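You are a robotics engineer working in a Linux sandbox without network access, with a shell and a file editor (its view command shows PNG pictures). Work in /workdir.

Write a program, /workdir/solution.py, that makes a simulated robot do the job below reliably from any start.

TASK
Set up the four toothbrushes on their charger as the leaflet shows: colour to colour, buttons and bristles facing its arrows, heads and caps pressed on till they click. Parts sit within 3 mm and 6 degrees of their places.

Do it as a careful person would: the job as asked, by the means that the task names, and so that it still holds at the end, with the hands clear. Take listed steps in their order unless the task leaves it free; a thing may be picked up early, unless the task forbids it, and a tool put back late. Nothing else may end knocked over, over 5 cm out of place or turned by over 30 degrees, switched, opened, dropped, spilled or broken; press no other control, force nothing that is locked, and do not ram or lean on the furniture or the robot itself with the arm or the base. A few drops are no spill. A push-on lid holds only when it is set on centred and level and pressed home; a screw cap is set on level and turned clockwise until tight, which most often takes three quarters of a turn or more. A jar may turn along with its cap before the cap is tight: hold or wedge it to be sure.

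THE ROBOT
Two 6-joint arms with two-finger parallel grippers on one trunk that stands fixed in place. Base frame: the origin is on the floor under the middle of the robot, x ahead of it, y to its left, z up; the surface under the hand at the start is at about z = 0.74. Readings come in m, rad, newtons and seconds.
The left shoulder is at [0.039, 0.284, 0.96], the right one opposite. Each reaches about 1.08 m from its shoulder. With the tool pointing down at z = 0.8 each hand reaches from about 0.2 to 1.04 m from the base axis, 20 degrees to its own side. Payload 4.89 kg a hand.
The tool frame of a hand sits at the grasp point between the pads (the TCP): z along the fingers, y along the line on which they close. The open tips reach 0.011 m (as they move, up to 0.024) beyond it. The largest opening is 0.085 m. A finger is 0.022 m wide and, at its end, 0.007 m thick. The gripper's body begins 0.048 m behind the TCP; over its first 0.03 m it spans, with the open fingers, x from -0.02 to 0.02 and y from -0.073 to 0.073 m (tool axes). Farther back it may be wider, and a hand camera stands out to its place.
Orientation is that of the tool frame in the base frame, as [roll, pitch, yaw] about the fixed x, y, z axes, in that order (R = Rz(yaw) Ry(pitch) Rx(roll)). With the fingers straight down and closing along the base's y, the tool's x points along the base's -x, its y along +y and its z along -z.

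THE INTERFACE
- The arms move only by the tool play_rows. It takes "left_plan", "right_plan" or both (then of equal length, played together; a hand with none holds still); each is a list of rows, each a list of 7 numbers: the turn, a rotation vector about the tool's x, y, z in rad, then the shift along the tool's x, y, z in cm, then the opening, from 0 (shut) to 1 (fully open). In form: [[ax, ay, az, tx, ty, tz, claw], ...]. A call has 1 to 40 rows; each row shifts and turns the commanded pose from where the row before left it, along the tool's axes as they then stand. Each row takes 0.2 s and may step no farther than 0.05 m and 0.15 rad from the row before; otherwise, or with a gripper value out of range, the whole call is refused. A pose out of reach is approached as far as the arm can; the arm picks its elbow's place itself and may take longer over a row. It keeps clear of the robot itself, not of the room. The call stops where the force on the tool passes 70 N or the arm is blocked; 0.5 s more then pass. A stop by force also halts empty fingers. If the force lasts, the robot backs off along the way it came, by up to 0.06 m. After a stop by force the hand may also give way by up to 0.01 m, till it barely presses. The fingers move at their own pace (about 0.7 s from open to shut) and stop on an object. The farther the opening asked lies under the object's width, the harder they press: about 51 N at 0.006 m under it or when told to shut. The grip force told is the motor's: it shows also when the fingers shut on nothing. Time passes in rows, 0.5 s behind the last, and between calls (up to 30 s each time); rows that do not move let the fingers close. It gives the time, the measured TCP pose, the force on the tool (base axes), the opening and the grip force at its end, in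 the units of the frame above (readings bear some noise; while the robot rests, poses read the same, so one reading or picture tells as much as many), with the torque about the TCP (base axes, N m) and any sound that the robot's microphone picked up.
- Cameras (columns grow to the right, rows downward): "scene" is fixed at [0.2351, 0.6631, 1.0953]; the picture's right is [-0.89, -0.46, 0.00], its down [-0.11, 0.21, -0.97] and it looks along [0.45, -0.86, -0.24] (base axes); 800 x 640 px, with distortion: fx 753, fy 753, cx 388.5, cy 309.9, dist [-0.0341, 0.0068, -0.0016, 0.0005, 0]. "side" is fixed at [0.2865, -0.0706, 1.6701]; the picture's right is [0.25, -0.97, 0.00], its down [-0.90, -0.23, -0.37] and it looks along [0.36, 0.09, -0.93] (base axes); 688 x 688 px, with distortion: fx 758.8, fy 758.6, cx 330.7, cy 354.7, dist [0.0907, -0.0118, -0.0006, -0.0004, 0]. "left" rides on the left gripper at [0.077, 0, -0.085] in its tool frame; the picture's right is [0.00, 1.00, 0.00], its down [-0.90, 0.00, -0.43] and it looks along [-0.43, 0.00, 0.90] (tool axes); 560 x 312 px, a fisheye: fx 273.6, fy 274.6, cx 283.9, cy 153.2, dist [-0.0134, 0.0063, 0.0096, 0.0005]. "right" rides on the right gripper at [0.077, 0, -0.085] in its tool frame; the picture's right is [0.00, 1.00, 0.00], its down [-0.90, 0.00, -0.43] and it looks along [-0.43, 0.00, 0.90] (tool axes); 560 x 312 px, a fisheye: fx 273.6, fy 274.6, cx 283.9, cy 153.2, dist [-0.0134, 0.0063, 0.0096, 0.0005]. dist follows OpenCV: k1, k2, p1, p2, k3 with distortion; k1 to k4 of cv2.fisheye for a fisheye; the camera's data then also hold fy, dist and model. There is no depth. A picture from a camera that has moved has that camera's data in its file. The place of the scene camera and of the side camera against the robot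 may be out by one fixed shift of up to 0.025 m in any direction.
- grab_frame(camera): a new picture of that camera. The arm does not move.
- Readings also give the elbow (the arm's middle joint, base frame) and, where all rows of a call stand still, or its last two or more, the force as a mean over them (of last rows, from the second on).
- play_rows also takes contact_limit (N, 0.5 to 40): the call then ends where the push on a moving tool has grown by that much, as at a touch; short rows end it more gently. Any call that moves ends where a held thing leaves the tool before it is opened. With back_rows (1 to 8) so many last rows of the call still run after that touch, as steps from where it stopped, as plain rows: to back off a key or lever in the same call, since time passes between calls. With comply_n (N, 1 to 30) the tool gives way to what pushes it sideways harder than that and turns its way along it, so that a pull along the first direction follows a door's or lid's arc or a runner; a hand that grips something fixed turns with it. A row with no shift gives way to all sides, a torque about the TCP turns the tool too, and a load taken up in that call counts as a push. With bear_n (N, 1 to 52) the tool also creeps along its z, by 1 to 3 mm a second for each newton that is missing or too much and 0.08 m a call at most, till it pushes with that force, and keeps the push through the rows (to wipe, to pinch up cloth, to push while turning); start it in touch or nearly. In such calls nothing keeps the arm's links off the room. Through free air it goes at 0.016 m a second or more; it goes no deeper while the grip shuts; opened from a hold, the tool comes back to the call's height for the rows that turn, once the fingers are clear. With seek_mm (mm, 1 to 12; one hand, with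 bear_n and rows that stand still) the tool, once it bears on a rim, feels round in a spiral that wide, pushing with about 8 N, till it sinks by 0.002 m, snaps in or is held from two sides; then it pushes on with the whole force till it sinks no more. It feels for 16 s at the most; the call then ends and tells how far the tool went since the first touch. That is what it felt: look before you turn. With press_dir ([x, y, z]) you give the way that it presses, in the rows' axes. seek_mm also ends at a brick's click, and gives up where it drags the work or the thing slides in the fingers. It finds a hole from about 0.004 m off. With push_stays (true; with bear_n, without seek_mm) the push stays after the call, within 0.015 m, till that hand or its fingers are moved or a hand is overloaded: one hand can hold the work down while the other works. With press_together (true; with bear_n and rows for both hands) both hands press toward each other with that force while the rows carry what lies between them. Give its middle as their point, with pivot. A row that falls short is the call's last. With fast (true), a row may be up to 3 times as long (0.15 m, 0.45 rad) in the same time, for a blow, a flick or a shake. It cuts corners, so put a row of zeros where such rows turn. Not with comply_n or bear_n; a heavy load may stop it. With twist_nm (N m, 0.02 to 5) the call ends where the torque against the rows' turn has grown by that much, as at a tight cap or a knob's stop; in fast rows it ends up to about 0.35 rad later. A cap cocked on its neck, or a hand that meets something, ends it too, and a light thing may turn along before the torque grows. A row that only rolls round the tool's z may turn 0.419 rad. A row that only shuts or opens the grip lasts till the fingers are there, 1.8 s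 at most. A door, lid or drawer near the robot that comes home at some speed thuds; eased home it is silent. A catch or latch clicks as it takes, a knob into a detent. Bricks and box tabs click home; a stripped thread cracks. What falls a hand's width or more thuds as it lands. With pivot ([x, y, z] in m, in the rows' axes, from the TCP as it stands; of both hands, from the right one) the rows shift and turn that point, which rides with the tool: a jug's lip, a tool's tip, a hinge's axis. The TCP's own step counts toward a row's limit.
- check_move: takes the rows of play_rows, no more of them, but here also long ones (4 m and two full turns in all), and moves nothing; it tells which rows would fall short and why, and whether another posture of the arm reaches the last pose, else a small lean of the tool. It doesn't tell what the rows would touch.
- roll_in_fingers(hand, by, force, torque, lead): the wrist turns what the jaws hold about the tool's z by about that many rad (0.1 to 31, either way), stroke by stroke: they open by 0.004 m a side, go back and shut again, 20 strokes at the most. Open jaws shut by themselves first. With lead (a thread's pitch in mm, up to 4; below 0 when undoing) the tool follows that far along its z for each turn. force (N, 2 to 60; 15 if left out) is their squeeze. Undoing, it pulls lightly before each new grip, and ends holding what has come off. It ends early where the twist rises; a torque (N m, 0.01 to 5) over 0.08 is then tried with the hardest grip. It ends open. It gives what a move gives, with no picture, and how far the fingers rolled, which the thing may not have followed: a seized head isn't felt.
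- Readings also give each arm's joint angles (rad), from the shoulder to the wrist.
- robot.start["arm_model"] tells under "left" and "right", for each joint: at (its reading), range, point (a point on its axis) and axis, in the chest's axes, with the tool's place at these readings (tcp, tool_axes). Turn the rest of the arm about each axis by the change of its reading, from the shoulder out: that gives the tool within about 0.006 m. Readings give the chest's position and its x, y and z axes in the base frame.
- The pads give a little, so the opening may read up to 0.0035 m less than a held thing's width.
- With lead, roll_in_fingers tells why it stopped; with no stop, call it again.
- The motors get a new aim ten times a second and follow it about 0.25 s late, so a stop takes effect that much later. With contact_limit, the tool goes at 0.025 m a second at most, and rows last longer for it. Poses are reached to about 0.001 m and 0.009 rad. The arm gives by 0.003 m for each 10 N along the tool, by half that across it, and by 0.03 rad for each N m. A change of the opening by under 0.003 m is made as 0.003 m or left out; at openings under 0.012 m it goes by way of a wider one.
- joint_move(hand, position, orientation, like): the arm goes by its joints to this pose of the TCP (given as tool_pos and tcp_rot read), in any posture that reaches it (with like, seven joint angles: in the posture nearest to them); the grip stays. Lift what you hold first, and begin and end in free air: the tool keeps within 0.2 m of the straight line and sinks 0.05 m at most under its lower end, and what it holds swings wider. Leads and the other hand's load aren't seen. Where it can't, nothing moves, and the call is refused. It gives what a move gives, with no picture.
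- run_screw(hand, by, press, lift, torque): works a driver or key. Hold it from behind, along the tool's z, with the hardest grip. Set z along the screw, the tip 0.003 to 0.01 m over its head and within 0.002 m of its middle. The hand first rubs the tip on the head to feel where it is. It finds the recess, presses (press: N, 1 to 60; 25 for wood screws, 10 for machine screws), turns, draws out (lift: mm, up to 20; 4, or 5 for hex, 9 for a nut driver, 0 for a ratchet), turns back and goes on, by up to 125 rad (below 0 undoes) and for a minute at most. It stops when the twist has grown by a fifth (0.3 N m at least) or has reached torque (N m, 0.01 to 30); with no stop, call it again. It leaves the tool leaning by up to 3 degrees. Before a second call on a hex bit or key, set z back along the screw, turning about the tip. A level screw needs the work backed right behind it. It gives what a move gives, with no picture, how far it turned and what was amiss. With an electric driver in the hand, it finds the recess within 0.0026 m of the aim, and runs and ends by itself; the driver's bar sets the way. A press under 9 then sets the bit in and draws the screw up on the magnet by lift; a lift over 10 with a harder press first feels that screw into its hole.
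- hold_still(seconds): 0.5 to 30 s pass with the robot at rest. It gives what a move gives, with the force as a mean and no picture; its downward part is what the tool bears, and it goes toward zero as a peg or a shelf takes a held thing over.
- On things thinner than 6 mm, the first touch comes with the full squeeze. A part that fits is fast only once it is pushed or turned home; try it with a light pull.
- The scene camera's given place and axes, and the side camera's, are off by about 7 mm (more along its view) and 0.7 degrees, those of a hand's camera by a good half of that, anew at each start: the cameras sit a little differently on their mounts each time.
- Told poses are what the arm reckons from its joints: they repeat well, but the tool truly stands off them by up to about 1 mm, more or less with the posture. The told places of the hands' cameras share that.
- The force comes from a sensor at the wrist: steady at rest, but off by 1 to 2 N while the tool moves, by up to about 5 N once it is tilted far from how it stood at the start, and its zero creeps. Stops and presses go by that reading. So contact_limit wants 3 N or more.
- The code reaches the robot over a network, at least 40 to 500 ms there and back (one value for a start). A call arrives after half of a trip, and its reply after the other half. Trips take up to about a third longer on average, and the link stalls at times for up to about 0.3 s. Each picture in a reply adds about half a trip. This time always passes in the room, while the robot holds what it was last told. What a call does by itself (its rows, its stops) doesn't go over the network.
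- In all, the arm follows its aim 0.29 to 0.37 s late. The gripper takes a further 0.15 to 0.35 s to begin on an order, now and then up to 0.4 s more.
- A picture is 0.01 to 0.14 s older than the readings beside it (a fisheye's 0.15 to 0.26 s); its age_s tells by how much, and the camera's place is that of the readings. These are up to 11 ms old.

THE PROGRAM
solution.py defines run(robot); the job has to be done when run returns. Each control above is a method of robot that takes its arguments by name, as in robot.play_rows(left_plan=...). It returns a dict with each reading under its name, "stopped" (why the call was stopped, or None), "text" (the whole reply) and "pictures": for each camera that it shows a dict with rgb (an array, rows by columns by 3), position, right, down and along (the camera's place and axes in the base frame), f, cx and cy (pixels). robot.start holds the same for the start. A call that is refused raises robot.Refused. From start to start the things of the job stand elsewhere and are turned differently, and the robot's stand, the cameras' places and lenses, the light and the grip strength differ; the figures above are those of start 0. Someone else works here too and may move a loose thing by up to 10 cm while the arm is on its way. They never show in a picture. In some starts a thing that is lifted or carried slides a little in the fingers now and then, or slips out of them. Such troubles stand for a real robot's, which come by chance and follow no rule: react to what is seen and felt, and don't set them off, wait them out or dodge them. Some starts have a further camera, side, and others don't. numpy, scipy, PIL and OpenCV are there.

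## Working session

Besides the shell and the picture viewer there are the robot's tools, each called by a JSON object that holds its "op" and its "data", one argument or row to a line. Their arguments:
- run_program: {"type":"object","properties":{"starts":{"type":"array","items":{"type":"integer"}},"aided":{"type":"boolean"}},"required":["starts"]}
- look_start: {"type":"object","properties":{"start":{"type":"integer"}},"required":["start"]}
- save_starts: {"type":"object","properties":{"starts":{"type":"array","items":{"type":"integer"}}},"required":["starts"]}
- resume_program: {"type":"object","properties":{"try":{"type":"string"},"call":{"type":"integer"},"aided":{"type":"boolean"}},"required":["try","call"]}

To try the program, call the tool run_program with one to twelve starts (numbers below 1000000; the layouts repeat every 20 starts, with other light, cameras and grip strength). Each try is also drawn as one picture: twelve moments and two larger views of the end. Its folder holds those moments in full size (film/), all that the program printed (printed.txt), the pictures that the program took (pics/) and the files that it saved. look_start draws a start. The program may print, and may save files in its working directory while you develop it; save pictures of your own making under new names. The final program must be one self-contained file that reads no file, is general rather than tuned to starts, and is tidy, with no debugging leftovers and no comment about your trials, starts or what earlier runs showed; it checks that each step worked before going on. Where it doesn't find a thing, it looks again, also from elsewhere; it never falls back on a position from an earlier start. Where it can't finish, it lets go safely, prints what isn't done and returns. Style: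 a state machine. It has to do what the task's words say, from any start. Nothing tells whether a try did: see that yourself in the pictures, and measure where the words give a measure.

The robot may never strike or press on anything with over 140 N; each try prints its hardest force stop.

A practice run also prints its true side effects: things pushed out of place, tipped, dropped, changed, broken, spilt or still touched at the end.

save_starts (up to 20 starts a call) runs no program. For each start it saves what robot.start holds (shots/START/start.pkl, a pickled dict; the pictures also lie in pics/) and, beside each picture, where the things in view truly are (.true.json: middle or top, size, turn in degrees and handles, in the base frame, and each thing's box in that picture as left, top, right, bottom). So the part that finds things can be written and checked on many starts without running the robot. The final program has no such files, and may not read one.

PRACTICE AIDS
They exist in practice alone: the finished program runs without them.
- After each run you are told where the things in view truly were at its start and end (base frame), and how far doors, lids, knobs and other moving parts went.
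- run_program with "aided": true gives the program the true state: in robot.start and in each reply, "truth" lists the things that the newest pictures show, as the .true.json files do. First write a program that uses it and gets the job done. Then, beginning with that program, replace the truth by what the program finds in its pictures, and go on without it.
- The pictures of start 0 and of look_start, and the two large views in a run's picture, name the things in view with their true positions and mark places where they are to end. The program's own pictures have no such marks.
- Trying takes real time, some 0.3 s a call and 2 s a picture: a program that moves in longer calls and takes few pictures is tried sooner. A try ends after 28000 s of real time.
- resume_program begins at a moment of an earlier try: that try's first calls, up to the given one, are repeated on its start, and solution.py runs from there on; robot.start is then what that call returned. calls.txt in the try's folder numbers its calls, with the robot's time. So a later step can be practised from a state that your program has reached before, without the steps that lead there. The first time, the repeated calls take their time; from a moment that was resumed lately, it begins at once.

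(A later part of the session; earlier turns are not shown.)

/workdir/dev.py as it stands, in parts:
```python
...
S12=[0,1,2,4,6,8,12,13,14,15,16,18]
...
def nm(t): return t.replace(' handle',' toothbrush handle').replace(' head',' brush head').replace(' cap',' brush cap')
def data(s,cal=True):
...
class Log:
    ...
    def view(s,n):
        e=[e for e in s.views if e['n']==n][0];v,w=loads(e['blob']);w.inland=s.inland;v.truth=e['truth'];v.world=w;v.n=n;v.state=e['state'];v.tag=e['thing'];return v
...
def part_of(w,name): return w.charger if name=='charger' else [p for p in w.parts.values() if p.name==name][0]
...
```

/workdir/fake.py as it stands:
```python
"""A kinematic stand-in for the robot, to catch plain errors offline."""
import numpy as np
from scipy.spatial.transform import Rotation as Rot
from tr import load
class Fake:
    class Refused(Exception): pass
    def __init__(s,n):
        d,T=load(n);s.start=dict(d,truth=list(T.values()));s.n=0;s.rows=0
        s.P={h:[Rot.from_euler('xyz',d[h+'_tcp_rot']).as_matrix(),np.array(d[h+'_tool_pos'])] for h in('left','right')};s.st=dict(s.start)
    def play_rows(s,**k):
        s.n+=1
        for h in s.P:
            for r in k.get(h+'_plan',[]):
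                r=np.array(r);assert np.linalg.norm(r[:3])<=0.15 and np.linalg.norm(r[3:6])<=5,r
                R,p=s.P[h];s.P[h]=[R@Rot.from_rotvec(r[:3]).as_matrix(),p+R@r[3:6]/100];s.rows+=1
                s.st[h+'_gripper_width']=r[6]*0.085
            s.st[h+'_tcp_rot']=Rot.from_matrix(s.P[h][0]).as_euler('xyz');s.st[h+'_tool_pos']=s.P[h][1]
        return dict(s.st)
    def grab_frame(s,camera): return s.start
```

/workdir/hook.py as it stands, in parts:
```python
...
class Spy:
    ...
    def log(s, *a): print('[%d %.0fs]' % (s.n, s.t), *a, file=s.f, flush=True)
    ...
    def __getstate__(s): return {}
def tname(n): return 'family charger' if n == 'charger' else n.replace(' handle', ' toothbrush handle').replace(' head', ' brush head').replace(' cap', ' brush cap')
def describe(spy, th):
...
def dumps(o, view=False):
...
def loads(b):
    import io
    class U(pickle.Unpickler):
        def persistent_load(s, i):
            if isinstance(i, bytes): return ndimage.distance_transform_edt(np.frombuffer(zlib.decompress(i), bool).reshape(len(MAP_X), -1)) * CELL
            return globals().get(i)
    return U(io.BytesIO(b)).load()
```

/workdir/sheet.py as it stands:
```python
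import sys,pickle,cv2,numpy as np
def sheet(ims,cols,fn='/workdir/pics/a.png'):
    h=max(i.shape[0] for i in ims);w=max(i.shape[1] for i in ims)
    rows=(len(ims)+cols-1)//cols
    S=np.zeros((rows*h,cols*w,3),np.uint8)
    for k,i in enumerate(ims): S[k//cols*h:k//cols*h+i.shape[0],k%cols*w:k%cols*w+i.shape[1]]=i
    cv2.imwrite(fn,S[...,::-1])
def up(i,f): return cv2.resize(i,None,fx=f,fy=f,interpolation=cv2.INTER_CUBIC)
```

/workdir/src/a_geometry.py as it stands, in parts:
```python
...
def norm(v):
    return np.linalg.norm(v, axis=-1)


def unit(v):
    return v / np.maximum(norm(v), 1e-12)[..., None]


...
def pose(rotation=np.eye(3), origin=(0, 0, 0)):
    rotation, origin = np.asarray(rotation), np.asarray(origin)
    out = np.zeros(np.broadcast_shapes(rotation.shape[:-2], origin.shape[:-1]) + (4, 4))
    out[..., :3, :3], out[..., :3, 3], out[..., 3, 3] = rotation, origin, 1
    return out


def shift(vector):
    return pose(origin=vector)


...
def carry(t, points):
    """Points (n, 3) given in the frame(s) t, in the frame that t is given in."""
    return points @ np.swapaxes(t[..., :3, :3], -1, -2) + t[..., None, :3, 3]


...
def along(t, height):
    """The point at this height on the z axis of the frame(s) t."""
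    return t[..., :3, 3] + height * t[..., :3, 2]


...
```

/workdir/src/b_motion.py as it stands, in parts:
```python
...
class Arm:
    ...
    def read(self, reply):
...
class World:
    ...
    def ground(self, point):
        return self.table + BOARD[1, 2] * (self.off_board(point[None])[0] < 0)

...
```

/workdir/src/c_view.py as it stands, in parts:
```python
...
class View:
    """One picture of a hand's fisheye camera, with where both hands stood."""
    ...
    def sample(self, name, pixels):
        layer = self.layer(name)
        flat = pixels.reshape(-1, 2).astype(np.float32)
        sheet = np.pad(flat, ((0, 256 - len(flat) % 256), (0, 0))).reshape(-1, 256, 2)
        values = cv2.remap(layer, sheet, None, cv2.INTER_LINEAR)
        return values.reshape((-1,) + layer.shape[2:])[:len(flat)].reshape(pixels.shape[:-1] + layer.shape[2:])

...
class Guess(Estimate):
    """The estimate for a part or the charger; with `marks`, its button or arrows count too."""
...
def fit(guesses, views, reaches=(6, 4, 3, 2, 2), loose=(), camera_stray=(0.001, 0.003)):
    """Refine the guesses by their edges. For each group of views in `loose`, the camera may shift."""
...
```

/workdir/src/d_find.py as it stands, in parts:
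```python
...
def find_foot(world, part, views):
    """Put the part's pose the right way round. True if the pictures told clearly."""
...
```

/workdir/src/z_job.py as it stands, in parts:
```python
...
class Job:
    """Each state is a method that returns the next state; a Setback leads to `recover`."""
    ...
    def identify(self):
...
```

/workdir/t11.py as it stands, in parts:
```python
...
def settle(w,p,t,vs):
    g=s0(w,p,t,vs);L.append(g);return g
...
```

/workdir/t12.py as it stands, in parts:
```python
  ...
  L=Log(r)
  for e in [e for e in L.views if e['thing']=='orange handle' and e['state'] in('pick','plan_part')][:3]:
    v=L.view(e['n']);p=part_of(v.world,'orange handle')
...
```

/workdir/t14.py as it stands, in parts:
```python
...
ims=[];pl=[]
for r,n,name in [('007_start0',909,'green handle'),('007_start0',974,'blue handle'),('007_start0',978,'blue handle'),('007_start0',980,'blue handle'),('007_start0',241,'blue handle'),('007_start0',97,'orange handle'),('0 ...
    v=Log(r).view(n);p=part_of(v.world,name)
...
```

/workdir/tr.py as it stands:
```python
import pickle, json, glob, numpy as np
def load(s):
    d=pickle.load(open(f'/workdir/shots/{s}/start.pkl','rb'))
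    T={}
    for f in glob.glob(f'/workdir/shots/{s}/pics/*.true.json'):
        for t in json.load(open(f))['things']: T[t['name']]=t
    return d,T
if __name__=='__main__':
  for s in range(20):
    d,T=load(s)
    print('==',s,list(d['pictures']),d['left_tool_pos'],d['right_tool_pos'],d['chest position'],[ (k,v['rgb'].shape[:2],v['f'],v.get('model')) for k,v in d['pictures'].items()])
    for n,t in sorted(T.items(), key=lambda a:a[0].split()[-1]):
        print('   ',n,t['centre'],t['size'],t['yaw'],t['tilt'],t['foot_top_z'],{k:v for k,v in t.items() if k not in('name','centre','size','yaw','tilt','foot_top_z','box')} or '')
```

View /workdir/pics/a.png

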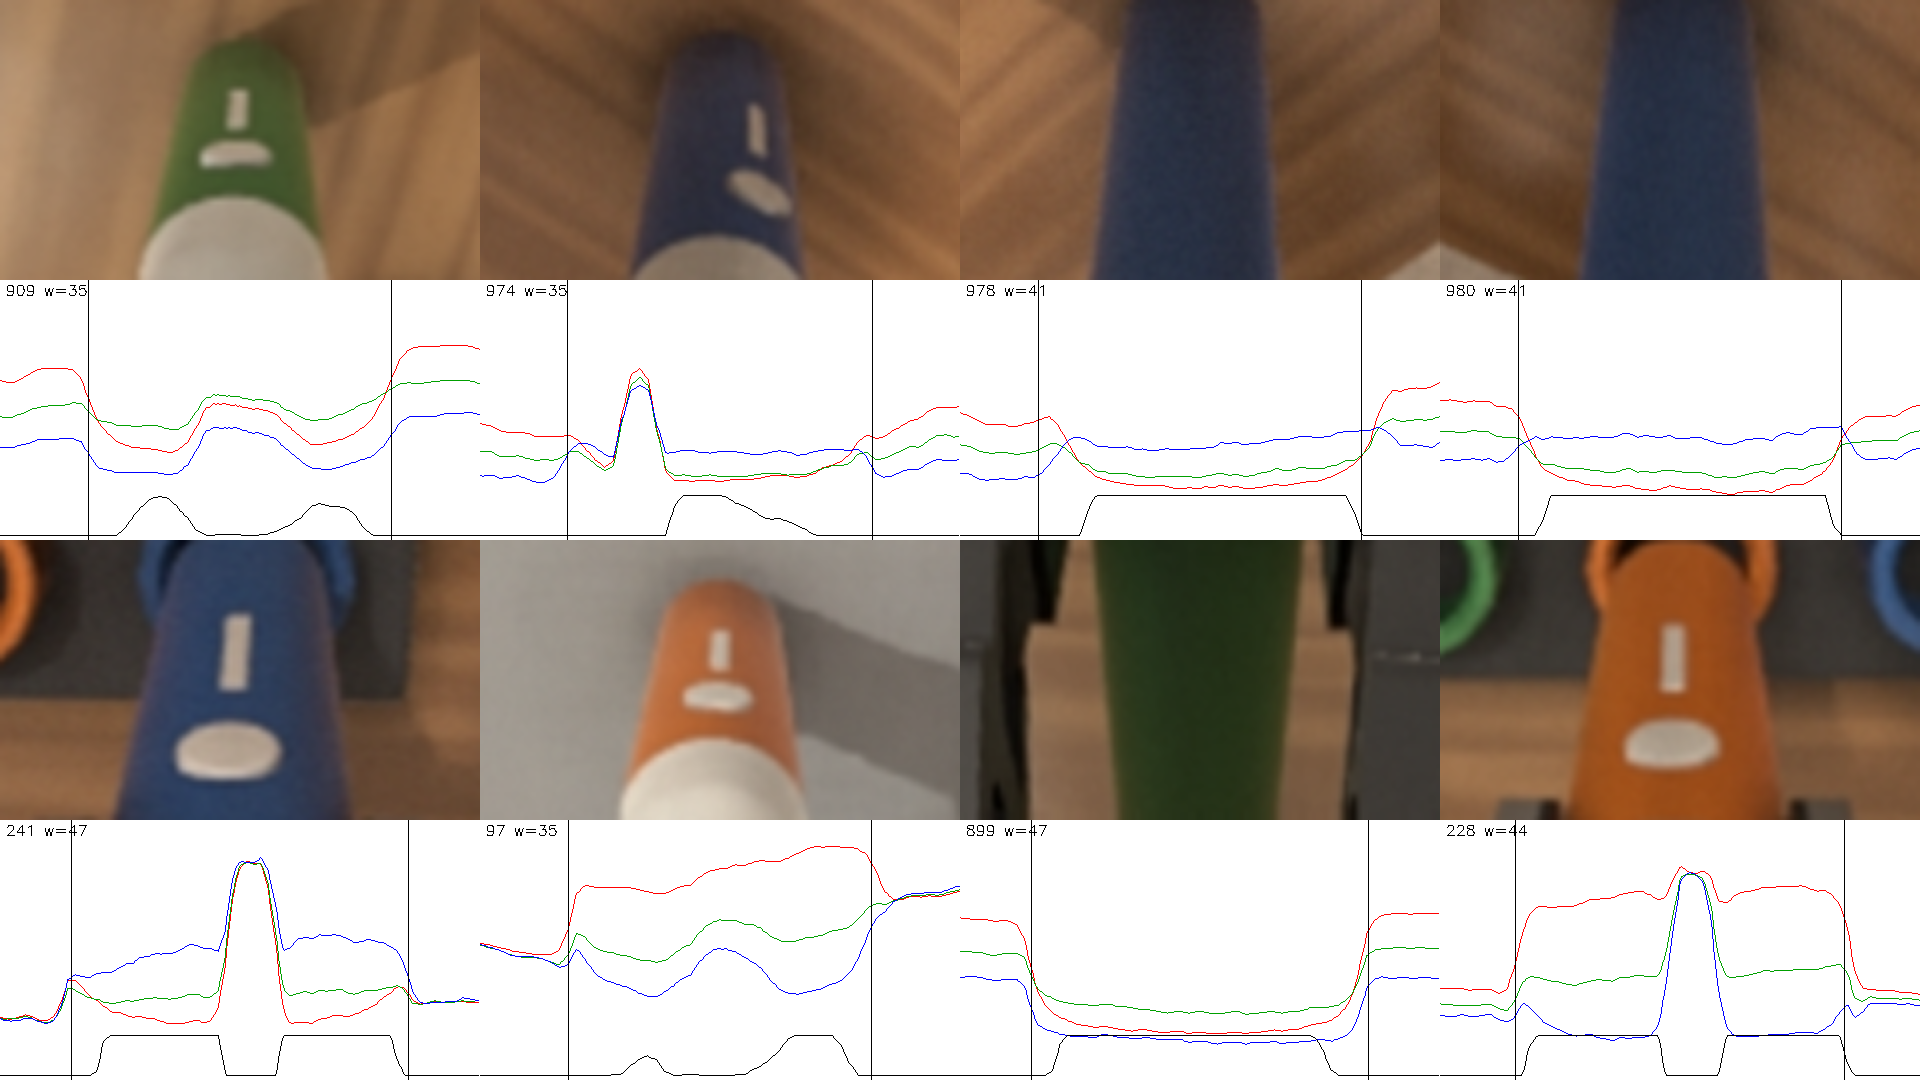

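```bash
cd /workdir && cat t10.py | head -40; python - <<'E'
import pickle
L=pickle.load(open('/workdir/runs/006_start0/log.pkl','rb'))
print([(l['arm'][0],l['tag']) for l in L])
E
```

```text
from dev import *
from fake import Fake
from multiprocessing import Pool
import io,contextlib
def show(tag,th,m,t0):
    if not m: print('  ',tag,th.name,'NONE %.1fs'%(time.time()-t0));return
    t=th.pose@m.grasp.tool;u=m.goal@m.grasp.tool
    print('  ',tag,th.name,m.arm.name[0],'%.2f'%m.cost,m.grasp.width,(m.grasp.tool[:3,3]*1e3).round(0),'pick',t[:3,2].round(1),t[:3,0].round(1),'place',u[:3,2].round(1),u[:3,0].round(1),u[:2,3].round(2),'%.1fs'%(time.time()-t0))
def one(s):
  o=io.StringIO()
  with contextlib.redirect_stdout(o):
    A,V=data(s);j=Job(Fake(s));w=j.world;w.charger.pose=A['left'].chg;j.views=[v for v in V if v.tag=='survey']
    for a in w.arms: a.aim=a.tool=a.rest
    t0=time.time();j.identify();print('==',s,round(time.time()-t0),[p.name for p in w.parts.values() if p.pose is None or norm(along(p.pose,p.shape.length/2)-V[12].truth[nm(p.name)]['centre'])>.004])
    j.views=[];pickle.dump(dumps(j),open(f'/tmp/job{s}.pkl','wb'))
    t0=time.time();j.plan_charger();show('',w.charger,j.move,t0);w.charger.pose=j.move.goal
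    for p in sorted(w.parts.values(),key=lambda p:(-p.shape.length,p.pose[0,3])):
        t0=time.time();G=grasps_for(p);S=seat_goals(w,p)
        m=plan_move(w,p,[g for g in G if g.seats],lambda g:S,OVERLAP[p.shape]+.02)
        if s==0 or p.shape is CAP or not m: show('seat',p,m,t0)
        for st in (True,False):
            if not m: t0=time.time();m=plan_move(w,p,G,resting_goals(w,p,st),.03);show('stand' if st else 'lie',p,m,t0)
        p.pose=w.seat(p);p.seated=True
  return o.getvalue()
if __name__=='__main__':
    for r in Pool(2).map(one,[int(a) for a in sys.argv[1:]] or S12): print(r,end='')
[('l', 'survey'), ('l', 'survey'), ('l', 'survey'), ('l', 'survey'), ('l', 'survey'), ('l', 'survey'), ('r', 'survey'), ('r', 'survey'), ('r', 'survey'), ('r', 'survey'), ('r', 'survey'), ('r', 'survey'), ('l', 'calib'), ('l', 'calib'), ('l', 'calib'), ('l', 'calib'), ('l', 'calib'), ('l', 'blue handle'), ('l', 'blue handle'), ('l', 'orange handle'), ('l', 'orange handle'), ('l', 'green handle'), ('l', 'green handle'), ('l', 'pink handle'), ('l', 'pink handle'), ('l', 'orange cap'), ('l', 'orange cap'), ('l', 'pink cap'), ('l', 'pink cap'), ('r', 'calib'), ('r', 'calib'), ('r', 'calib'), ('r', 'calib'), ('r', 'blue head'), ('r', 'blue head'), ('r', 'orange head'), ('r', 'orange head'), ('r', 'green head'), ('r', 'green head'), ('r', 'pink head'), ('r', 'pink head'), ('r', 'blue cap'), ('r', 'blue cap'), ('r', 'green cap'), ('r', 'green cap')]
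```

```bash
cd /workdir && cat > mkbench.py <<'E'
from dev import *
from fake import Fake
from multiprocessing import Pool
def one(s):
    A,V=data(s);j=Job(Fake(s));w=j.world;w.charger.pose=A['left'].chg;j.views=[v for v in V if v.tag=='survey']
    for a in w.arms: a.aim=a.tool=a.rest
    j.identify();w.arms=[]
    for p in w.parts.values():
        vs=[v for v in V if v.tag==p.name]
        if len(vs)==2 and norm(along(p.pose,p.shape.length/2)-vs[1].truth[nm(p.name)]['centre'])<.004:
            p.pose=settle(w,p,p.pose,vs).pose;find_foot(w,p,vs)
    pickle.dump(dumps(w),open(f'/workdir/bench/w{s}.pkl','wb'))
if __name__=='__main__': Pool(2).map(one,S12)
E
mkdir -p bench; OMP_NUM_THREADS=1 python mkbench.py
cat > bench.py <<'E'
from dev import *
import dev
from collections import defaultdict
def cases():
    C=[]
    for s in S12:
        A,V=data(s);w=loads(pickle.load(open(f'bench/w{s}.pkl','rb')))
        sv=[v for v in V if v.tag=='survey']
        for p in w.parts.values():
            vs=[v for v in V if v.tag==p.name]
            if len(vs)==2:
                t=vs[1].truth[nm(p.name)]['centre']
                if norm(along(p.pose,p.shape.length/2)-t)<.004: C.append((p.shape.name,w,p,p.pose,vs,t))
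            if s in(0,4,15): C.append(('sv '+p.shape.name,w,p,p.pose,sv,V[12].truth[nm(p.name)]['centre']))
        for n in A: C.append(('charger',w,w.charger,w.charger.pose,[v for v in V if v.tag=='calib' and v.arm.name==n],V[12].truth['family charger']['centre']))
    for r in ('007_start0','007_start1'):
        L=Log(r);E=L.views;k=0
        for i,e in enumerate(E[:-3]):
            if e['thing']=='charger' or e['state']==E[i-1]['state']: continue
            n={'pick':1,'plan_part':2,'line_up':3}.get(e['state'])
            if not n: continue
            vs=[L.view(x['n']) for x in E[i:i+n]];w=vs[-1].world;p=part_of(w,e['thing']);t=vs[-1].truth[nm(p.name)]['centre']
            if norm(along(p.pose,p.shape.length/2)-t)<.004: C.append((e['state']+(' wood' if n<3 and w.ground(p.pose[:3,3])<.745 else ''),w,p,p.pose,vs,t))
    return C
def bench(C):
    R=defaultdict(list)
    for cat,w,p,P,vs,t in C:
        g=Guess(w,p,P,(.004,.004,.004,.05,.05,.05) if len(vs)>1 else (.0007,.0007,.0002,.003,.003,.01),marks=cat=='charger');fit([g],vs,(4,3,2,2))
        miss=np.concatenate([g.edge_errors(v,2)[1] for v in vs])
        c=carry(g.pose,np.array([[.006,0,.019]]))[0] if cat=='charger' else along(g.pose,p.shape.length/2)
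        wrong=Guess(w,p,shift(.003*g.pose[:3,2]+.003*unit(np.cross(g.pose[:3,2],vs[0].eye-c)))@g.pose,[1e-6]*6);fit([wrong],vs,(2,))
        R[cat].append([g.match,np.nanmin(g.matches),np.nanmean(miss),np.nanstd(miss),norm(c-t)*1e3,wrong.match,(c-t)[2]*1e3])
    for cat,r in sorted(R.items()):
        r=np.array(r);print('%-15s n%3d match %.2f min %.2f | view p10 %.2f min %.2f | bias %.2f sd %.2f | err %.2f max %.2f z %.2f| wrong %.2f max %.2f'%(cat,len(r),r[:,0].mean(),r[:,0].min(),np.percentile(r[:,1],10),r[:,1].min(),np.nanmean(r[:,2]),np.nanmean(r[:,3]),r[:,4].mean(),r[:,4].max(),r[:,6].mean(),r[:,5].mean(),r[:,5].max()))
E
cat > t15.py <<'E'
from bench import *
C=cases();bench(C)
src=open('src/c_view.py').read()
def variant(deep=.2,fringe=0,pw=1):
  def find_edges(self, colour, pixels, normals, reach):
        depth=int(2*(2.5+deep*self.px)) if colour!='white' else 5
        steps = np.arange(-2*reach - depth, 2*reach + 7)/2
        line = pixels[:, None] + steps[:, None] * normals[:, None]
        rgb = self.sample("rgb", line)
        rows = np.arange(len(pixels))
        if colour == "white":
            amount = rgb.min(-1)
            members = [amount / np.maximum(amount.max(1, keepdims=True), 80)]
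        else:
            members = [self.sample(colour, line)]
            if colour=='orange': members.append(.6*(members[0]+self.sample('wood',line)))
        win=np.lib.stride_tricks.sliding_window_view(np.array(members),depth+7,2)
        drop=((win[...,:depth-1]*np.minimum(np.linspace(.6,1.2,depth-1),1)).max(-1)-win[...,-5:].mean(-1)).max(0)
        slope=norm(ndimage.gaussian_filter1d(rgb,1.2,axis=1,order=1,mode='nearest'))
        s=slope[:,depth:-6]
        peak=(s>=slope[:,depth-1:-7])&(s>=slope[:,depth+1:-5])&(drop>.3)
        best=np.argmax(peak*s**pw*drop*(1-.25*(steps[depth:-6]/reach)**2),1)
        a,b,c=(slope[rows,best+depth+k] for k in(-1,0,1))
        return np.where(peak[rows,best],steps[best+depth]+.25*(c-a)/(2*b-a-c+1e-6)+fringe,np.nan)
  View.find_edges=find_edges
ee=Guess.edge_errors
def edge_errors(g,v,r):
    v.px=v.focal[0]*(g.thing.shape.radius if g.thing.name!='charger' else .005)/norm(v.eye-along(g.pose,.02));return ee(g,v,r)
Guess.edge_errors=edge_errors
for a in [(.2,0,1),(.1,0,.5)]: print(a);variant(*a);bench(C)
E
OMP_NUM_THREADS=1 python t15.py 2>&1 | grep -v -i warn
```

```text
Shell command timed out.
Tool interaction exceeded 880.0 seconds.
```

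```bash

```

```text
(no output)
```

```bash
cd /workdir; free -m; ls bench; ps aux | grep python | head; cat /sys/fs/cgroup/memory.max 2>/dev/null
```

```text
               total        used        free      shared  buff/cache   available
Mem:            3984         249        3835          13          48        3735
Swap:              0           0           0
w0.pkl
w1.pkl
w12.pkl
w13.pkl
w14.pkl
w15.pkl
w16.pkl
w18.pkl
w2.pkl
w4.pkl
w6.pkl
w8.pkl
agent     3043  0.0  0.0   4320  2676 ?        S    07:45   0:00 grep python
```

```bash
cd /workdir && python - <<'E'
import re
s=open('bench.py').read()
s=s.replace("    C=[]\n","").replace("    return C\n","")
s=re.sub(r"C\.append\((\(.*\))\)",r"yield \1",s)
s=s.replace("def bench(C):","def bench():").replace("in C:","in cases():")
open('bench.py','w').write(s)
s=open('t15.py').read().replace("C=cases();bench(C)","if sys.argv[1]=='old': bench();exit()").replace("for a in [(.2,0,1),(.1,0,.5)]: print(a);variant(*a);bench(C)","variant(*eval(sys.argv[1]));bench()")
open('t15.py','w').write(s)
E
cat > py <<'E'
#!/bin/sh
ulimit -v 3000000; OMP_NUM_THREADS=1 exec timeout 500 python -W ignore "$@"
E
chmod +x py; time (./py t15.py old > /tmp/a & ./py t15.py .2,0,1 > /tmp/b; wait); cat /tmp/a; echo; cat /tmp/b
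```

```text
cap             n 46 match 0.97 min 0.73 | view p10 0.88 min 0.73 | bias -0.08 sd 0.41 | err 0.70 max 1.70 z 0.07| wrong 0.05 max 0.11
charger         n 24 match 0.98 min 0.97 | view p10 0.91 min 0.89 | bias 0.06 sd 0.37 | err 0.63 max 1.15 z -0.24| wrong 0.28 max 0.35
handle          n 48 match 0.92 min 0.89 | view p10 0.82 min 0.80 | bias -0.19 sd 0.47 | err 0.82 max 1.80 z 0.45| wrong 0.29 max 0.34
head            n 48 match 1.00 min 0.94 | view p10 0.98 min 0.93 | bias -0.00 sd 0.31 | err 1.08 max 1.70 z 0.91| wrong 0.40 max 0.46
line_up         n 41 match 0.91 min 0.85 | view p10 0.69 min 0.57 | bias 0.11 sd 0.55 | err 0.72 max 1.53 z 0.40| wrong 0.28 max 0.41
pick            n 32 match 0.82 min 0.44 | view p10 0.52 min 0.44 | bias -0.09 sd 0.27 | err 0.55 max 1.10 z 0.16| wrong 0.07 max 0.33
pick wood       n 17 match 0.79 min 0.24 | view p10 0.78 min 0.24 | bias 0.17 sd 0.21 | err 0.65 max 1.18 z 0.44| wrong 0.08 max 0.26
plan_part       n 29 match 0.95 min 0.88 | view p10 0.83 min 0.79 | bias -0.11 sd 0.33 | err 0.63 max 1.11 z 0.31| wrong 0.39 max 0.47
plan_part wood  n 17 match 0.93 min 0.45 | view p10 0.93 min 0.09 | bias 0.02 sd 0.37 | err 0.81 max 1.55 z 0.50| wrong 0.41 max 0.49
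sv cap          n 12 match 0.96 min 0.93 | view p10 0.64 min 0.00 | bias -0.05 sd 0.42 | err 0.70 max 1.18 z -0.09| wrong 0.33 max 0.58
sv handle       n 12 match 0.83 min 0.79 | view p10 0.31 min 0.29 | bias -0.18 sd 0.48 | err 1.50 max 2.12 z 1.30| wrong 0.55 max 0.62
sv head         n 12 match 0.97 min 0.93 | view p10 0.81 min 0.77 | bias -0.00 sd 0.33 | err 1.78 max 2.99 z 1.46| wrong 0.39 max 0.48

cap             n 46 match 0.94 min 0.78 | view p10 0.84 min 0.74 | bias -0.08 sd 0.54 | err 0.84 max 1.64 z -0.31| wrong 0.26 max 0.46
charger         n 24 match 0.90 min 0.88 | view p10 0.84 min 0.83 | bias -0.28 sd 0.54 | err 0.88 max 1.41 z -0.62| wrong 0.33 max 0.38
handle          n 48 match 0.88 min 0.69 | view p10 0.74 min 0.67 | bias -0.36 sd 0.54 | err 0.71 max 1.59 z 0.21| wrong 0.42 max 0.49
head            n 48 match 0.93 min 0.79 | view p10 0.82 min 0.74 | bias -0.34 sd 0.50 | err 0.62 max 1.28 z -0.05| wrong 0.41 max 0.50
line_up         n 41 match 0.92 min 0.83 | view p10 0.82 min 0.74 | bias -0.16 sd 0.57 | err 0.60 max 1.09 z 0.19| wrong 0.42 max 0.54
pick            n 32 match 0.85 min 0.57 | view p10 0.74 min 0.57 | bias -0.29 sd 0.46 | err 0.58 max 1.15 z 0.13| wrong 0.22 max 0.40
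pick wood       n 17 match 0.82 min 0.47 | view p10 0.80 min 0.47 | bias -0.02 sd 0.22 | err 0.64 max 1.08 z 0.41| wrong 0.25 max 0.34
plan_part       n 29 match 0.89 min 0.81 | view p10 0.81 min 0.75 | bias -0.40 sd 0.51 | err 0.54 max 1.07 z 0.15| wrong 0.47 max 0.56
plan_part wood  n 17 match 0.92 min 0.50 | view p10 0.85 min 0.10 | bias -0.01 sd 0.49 | err 0.94 max 1.42 z 0.56| wrong 0.51 max 0.60
sv cap          n 12 match 0.91 min 0.79 | view p10 0.67 min 0.42 | bias -0.20 sd 0.55 | err 1.46 max 2.76 z -1.16| wrong 0.33 max 0.53
sv handle       n 12 match 0.84 min 0.75 | view p10 0.26 min 0.25 | bias -0.34 sd 0.52 | err 0.67 max 1.25 z 0.40| wrong 0.57 max 0.62
sv head         n 12 match 0.99 min 0.96 | view p10 0.84 min 0.23 | bias -0.18 sd 0.30 | err 1.11 max 1.85 z -0.83| wrong 0.44 max 0.48
real	0m29.206s
user	0m54.195s
sys	0m1.883s
```

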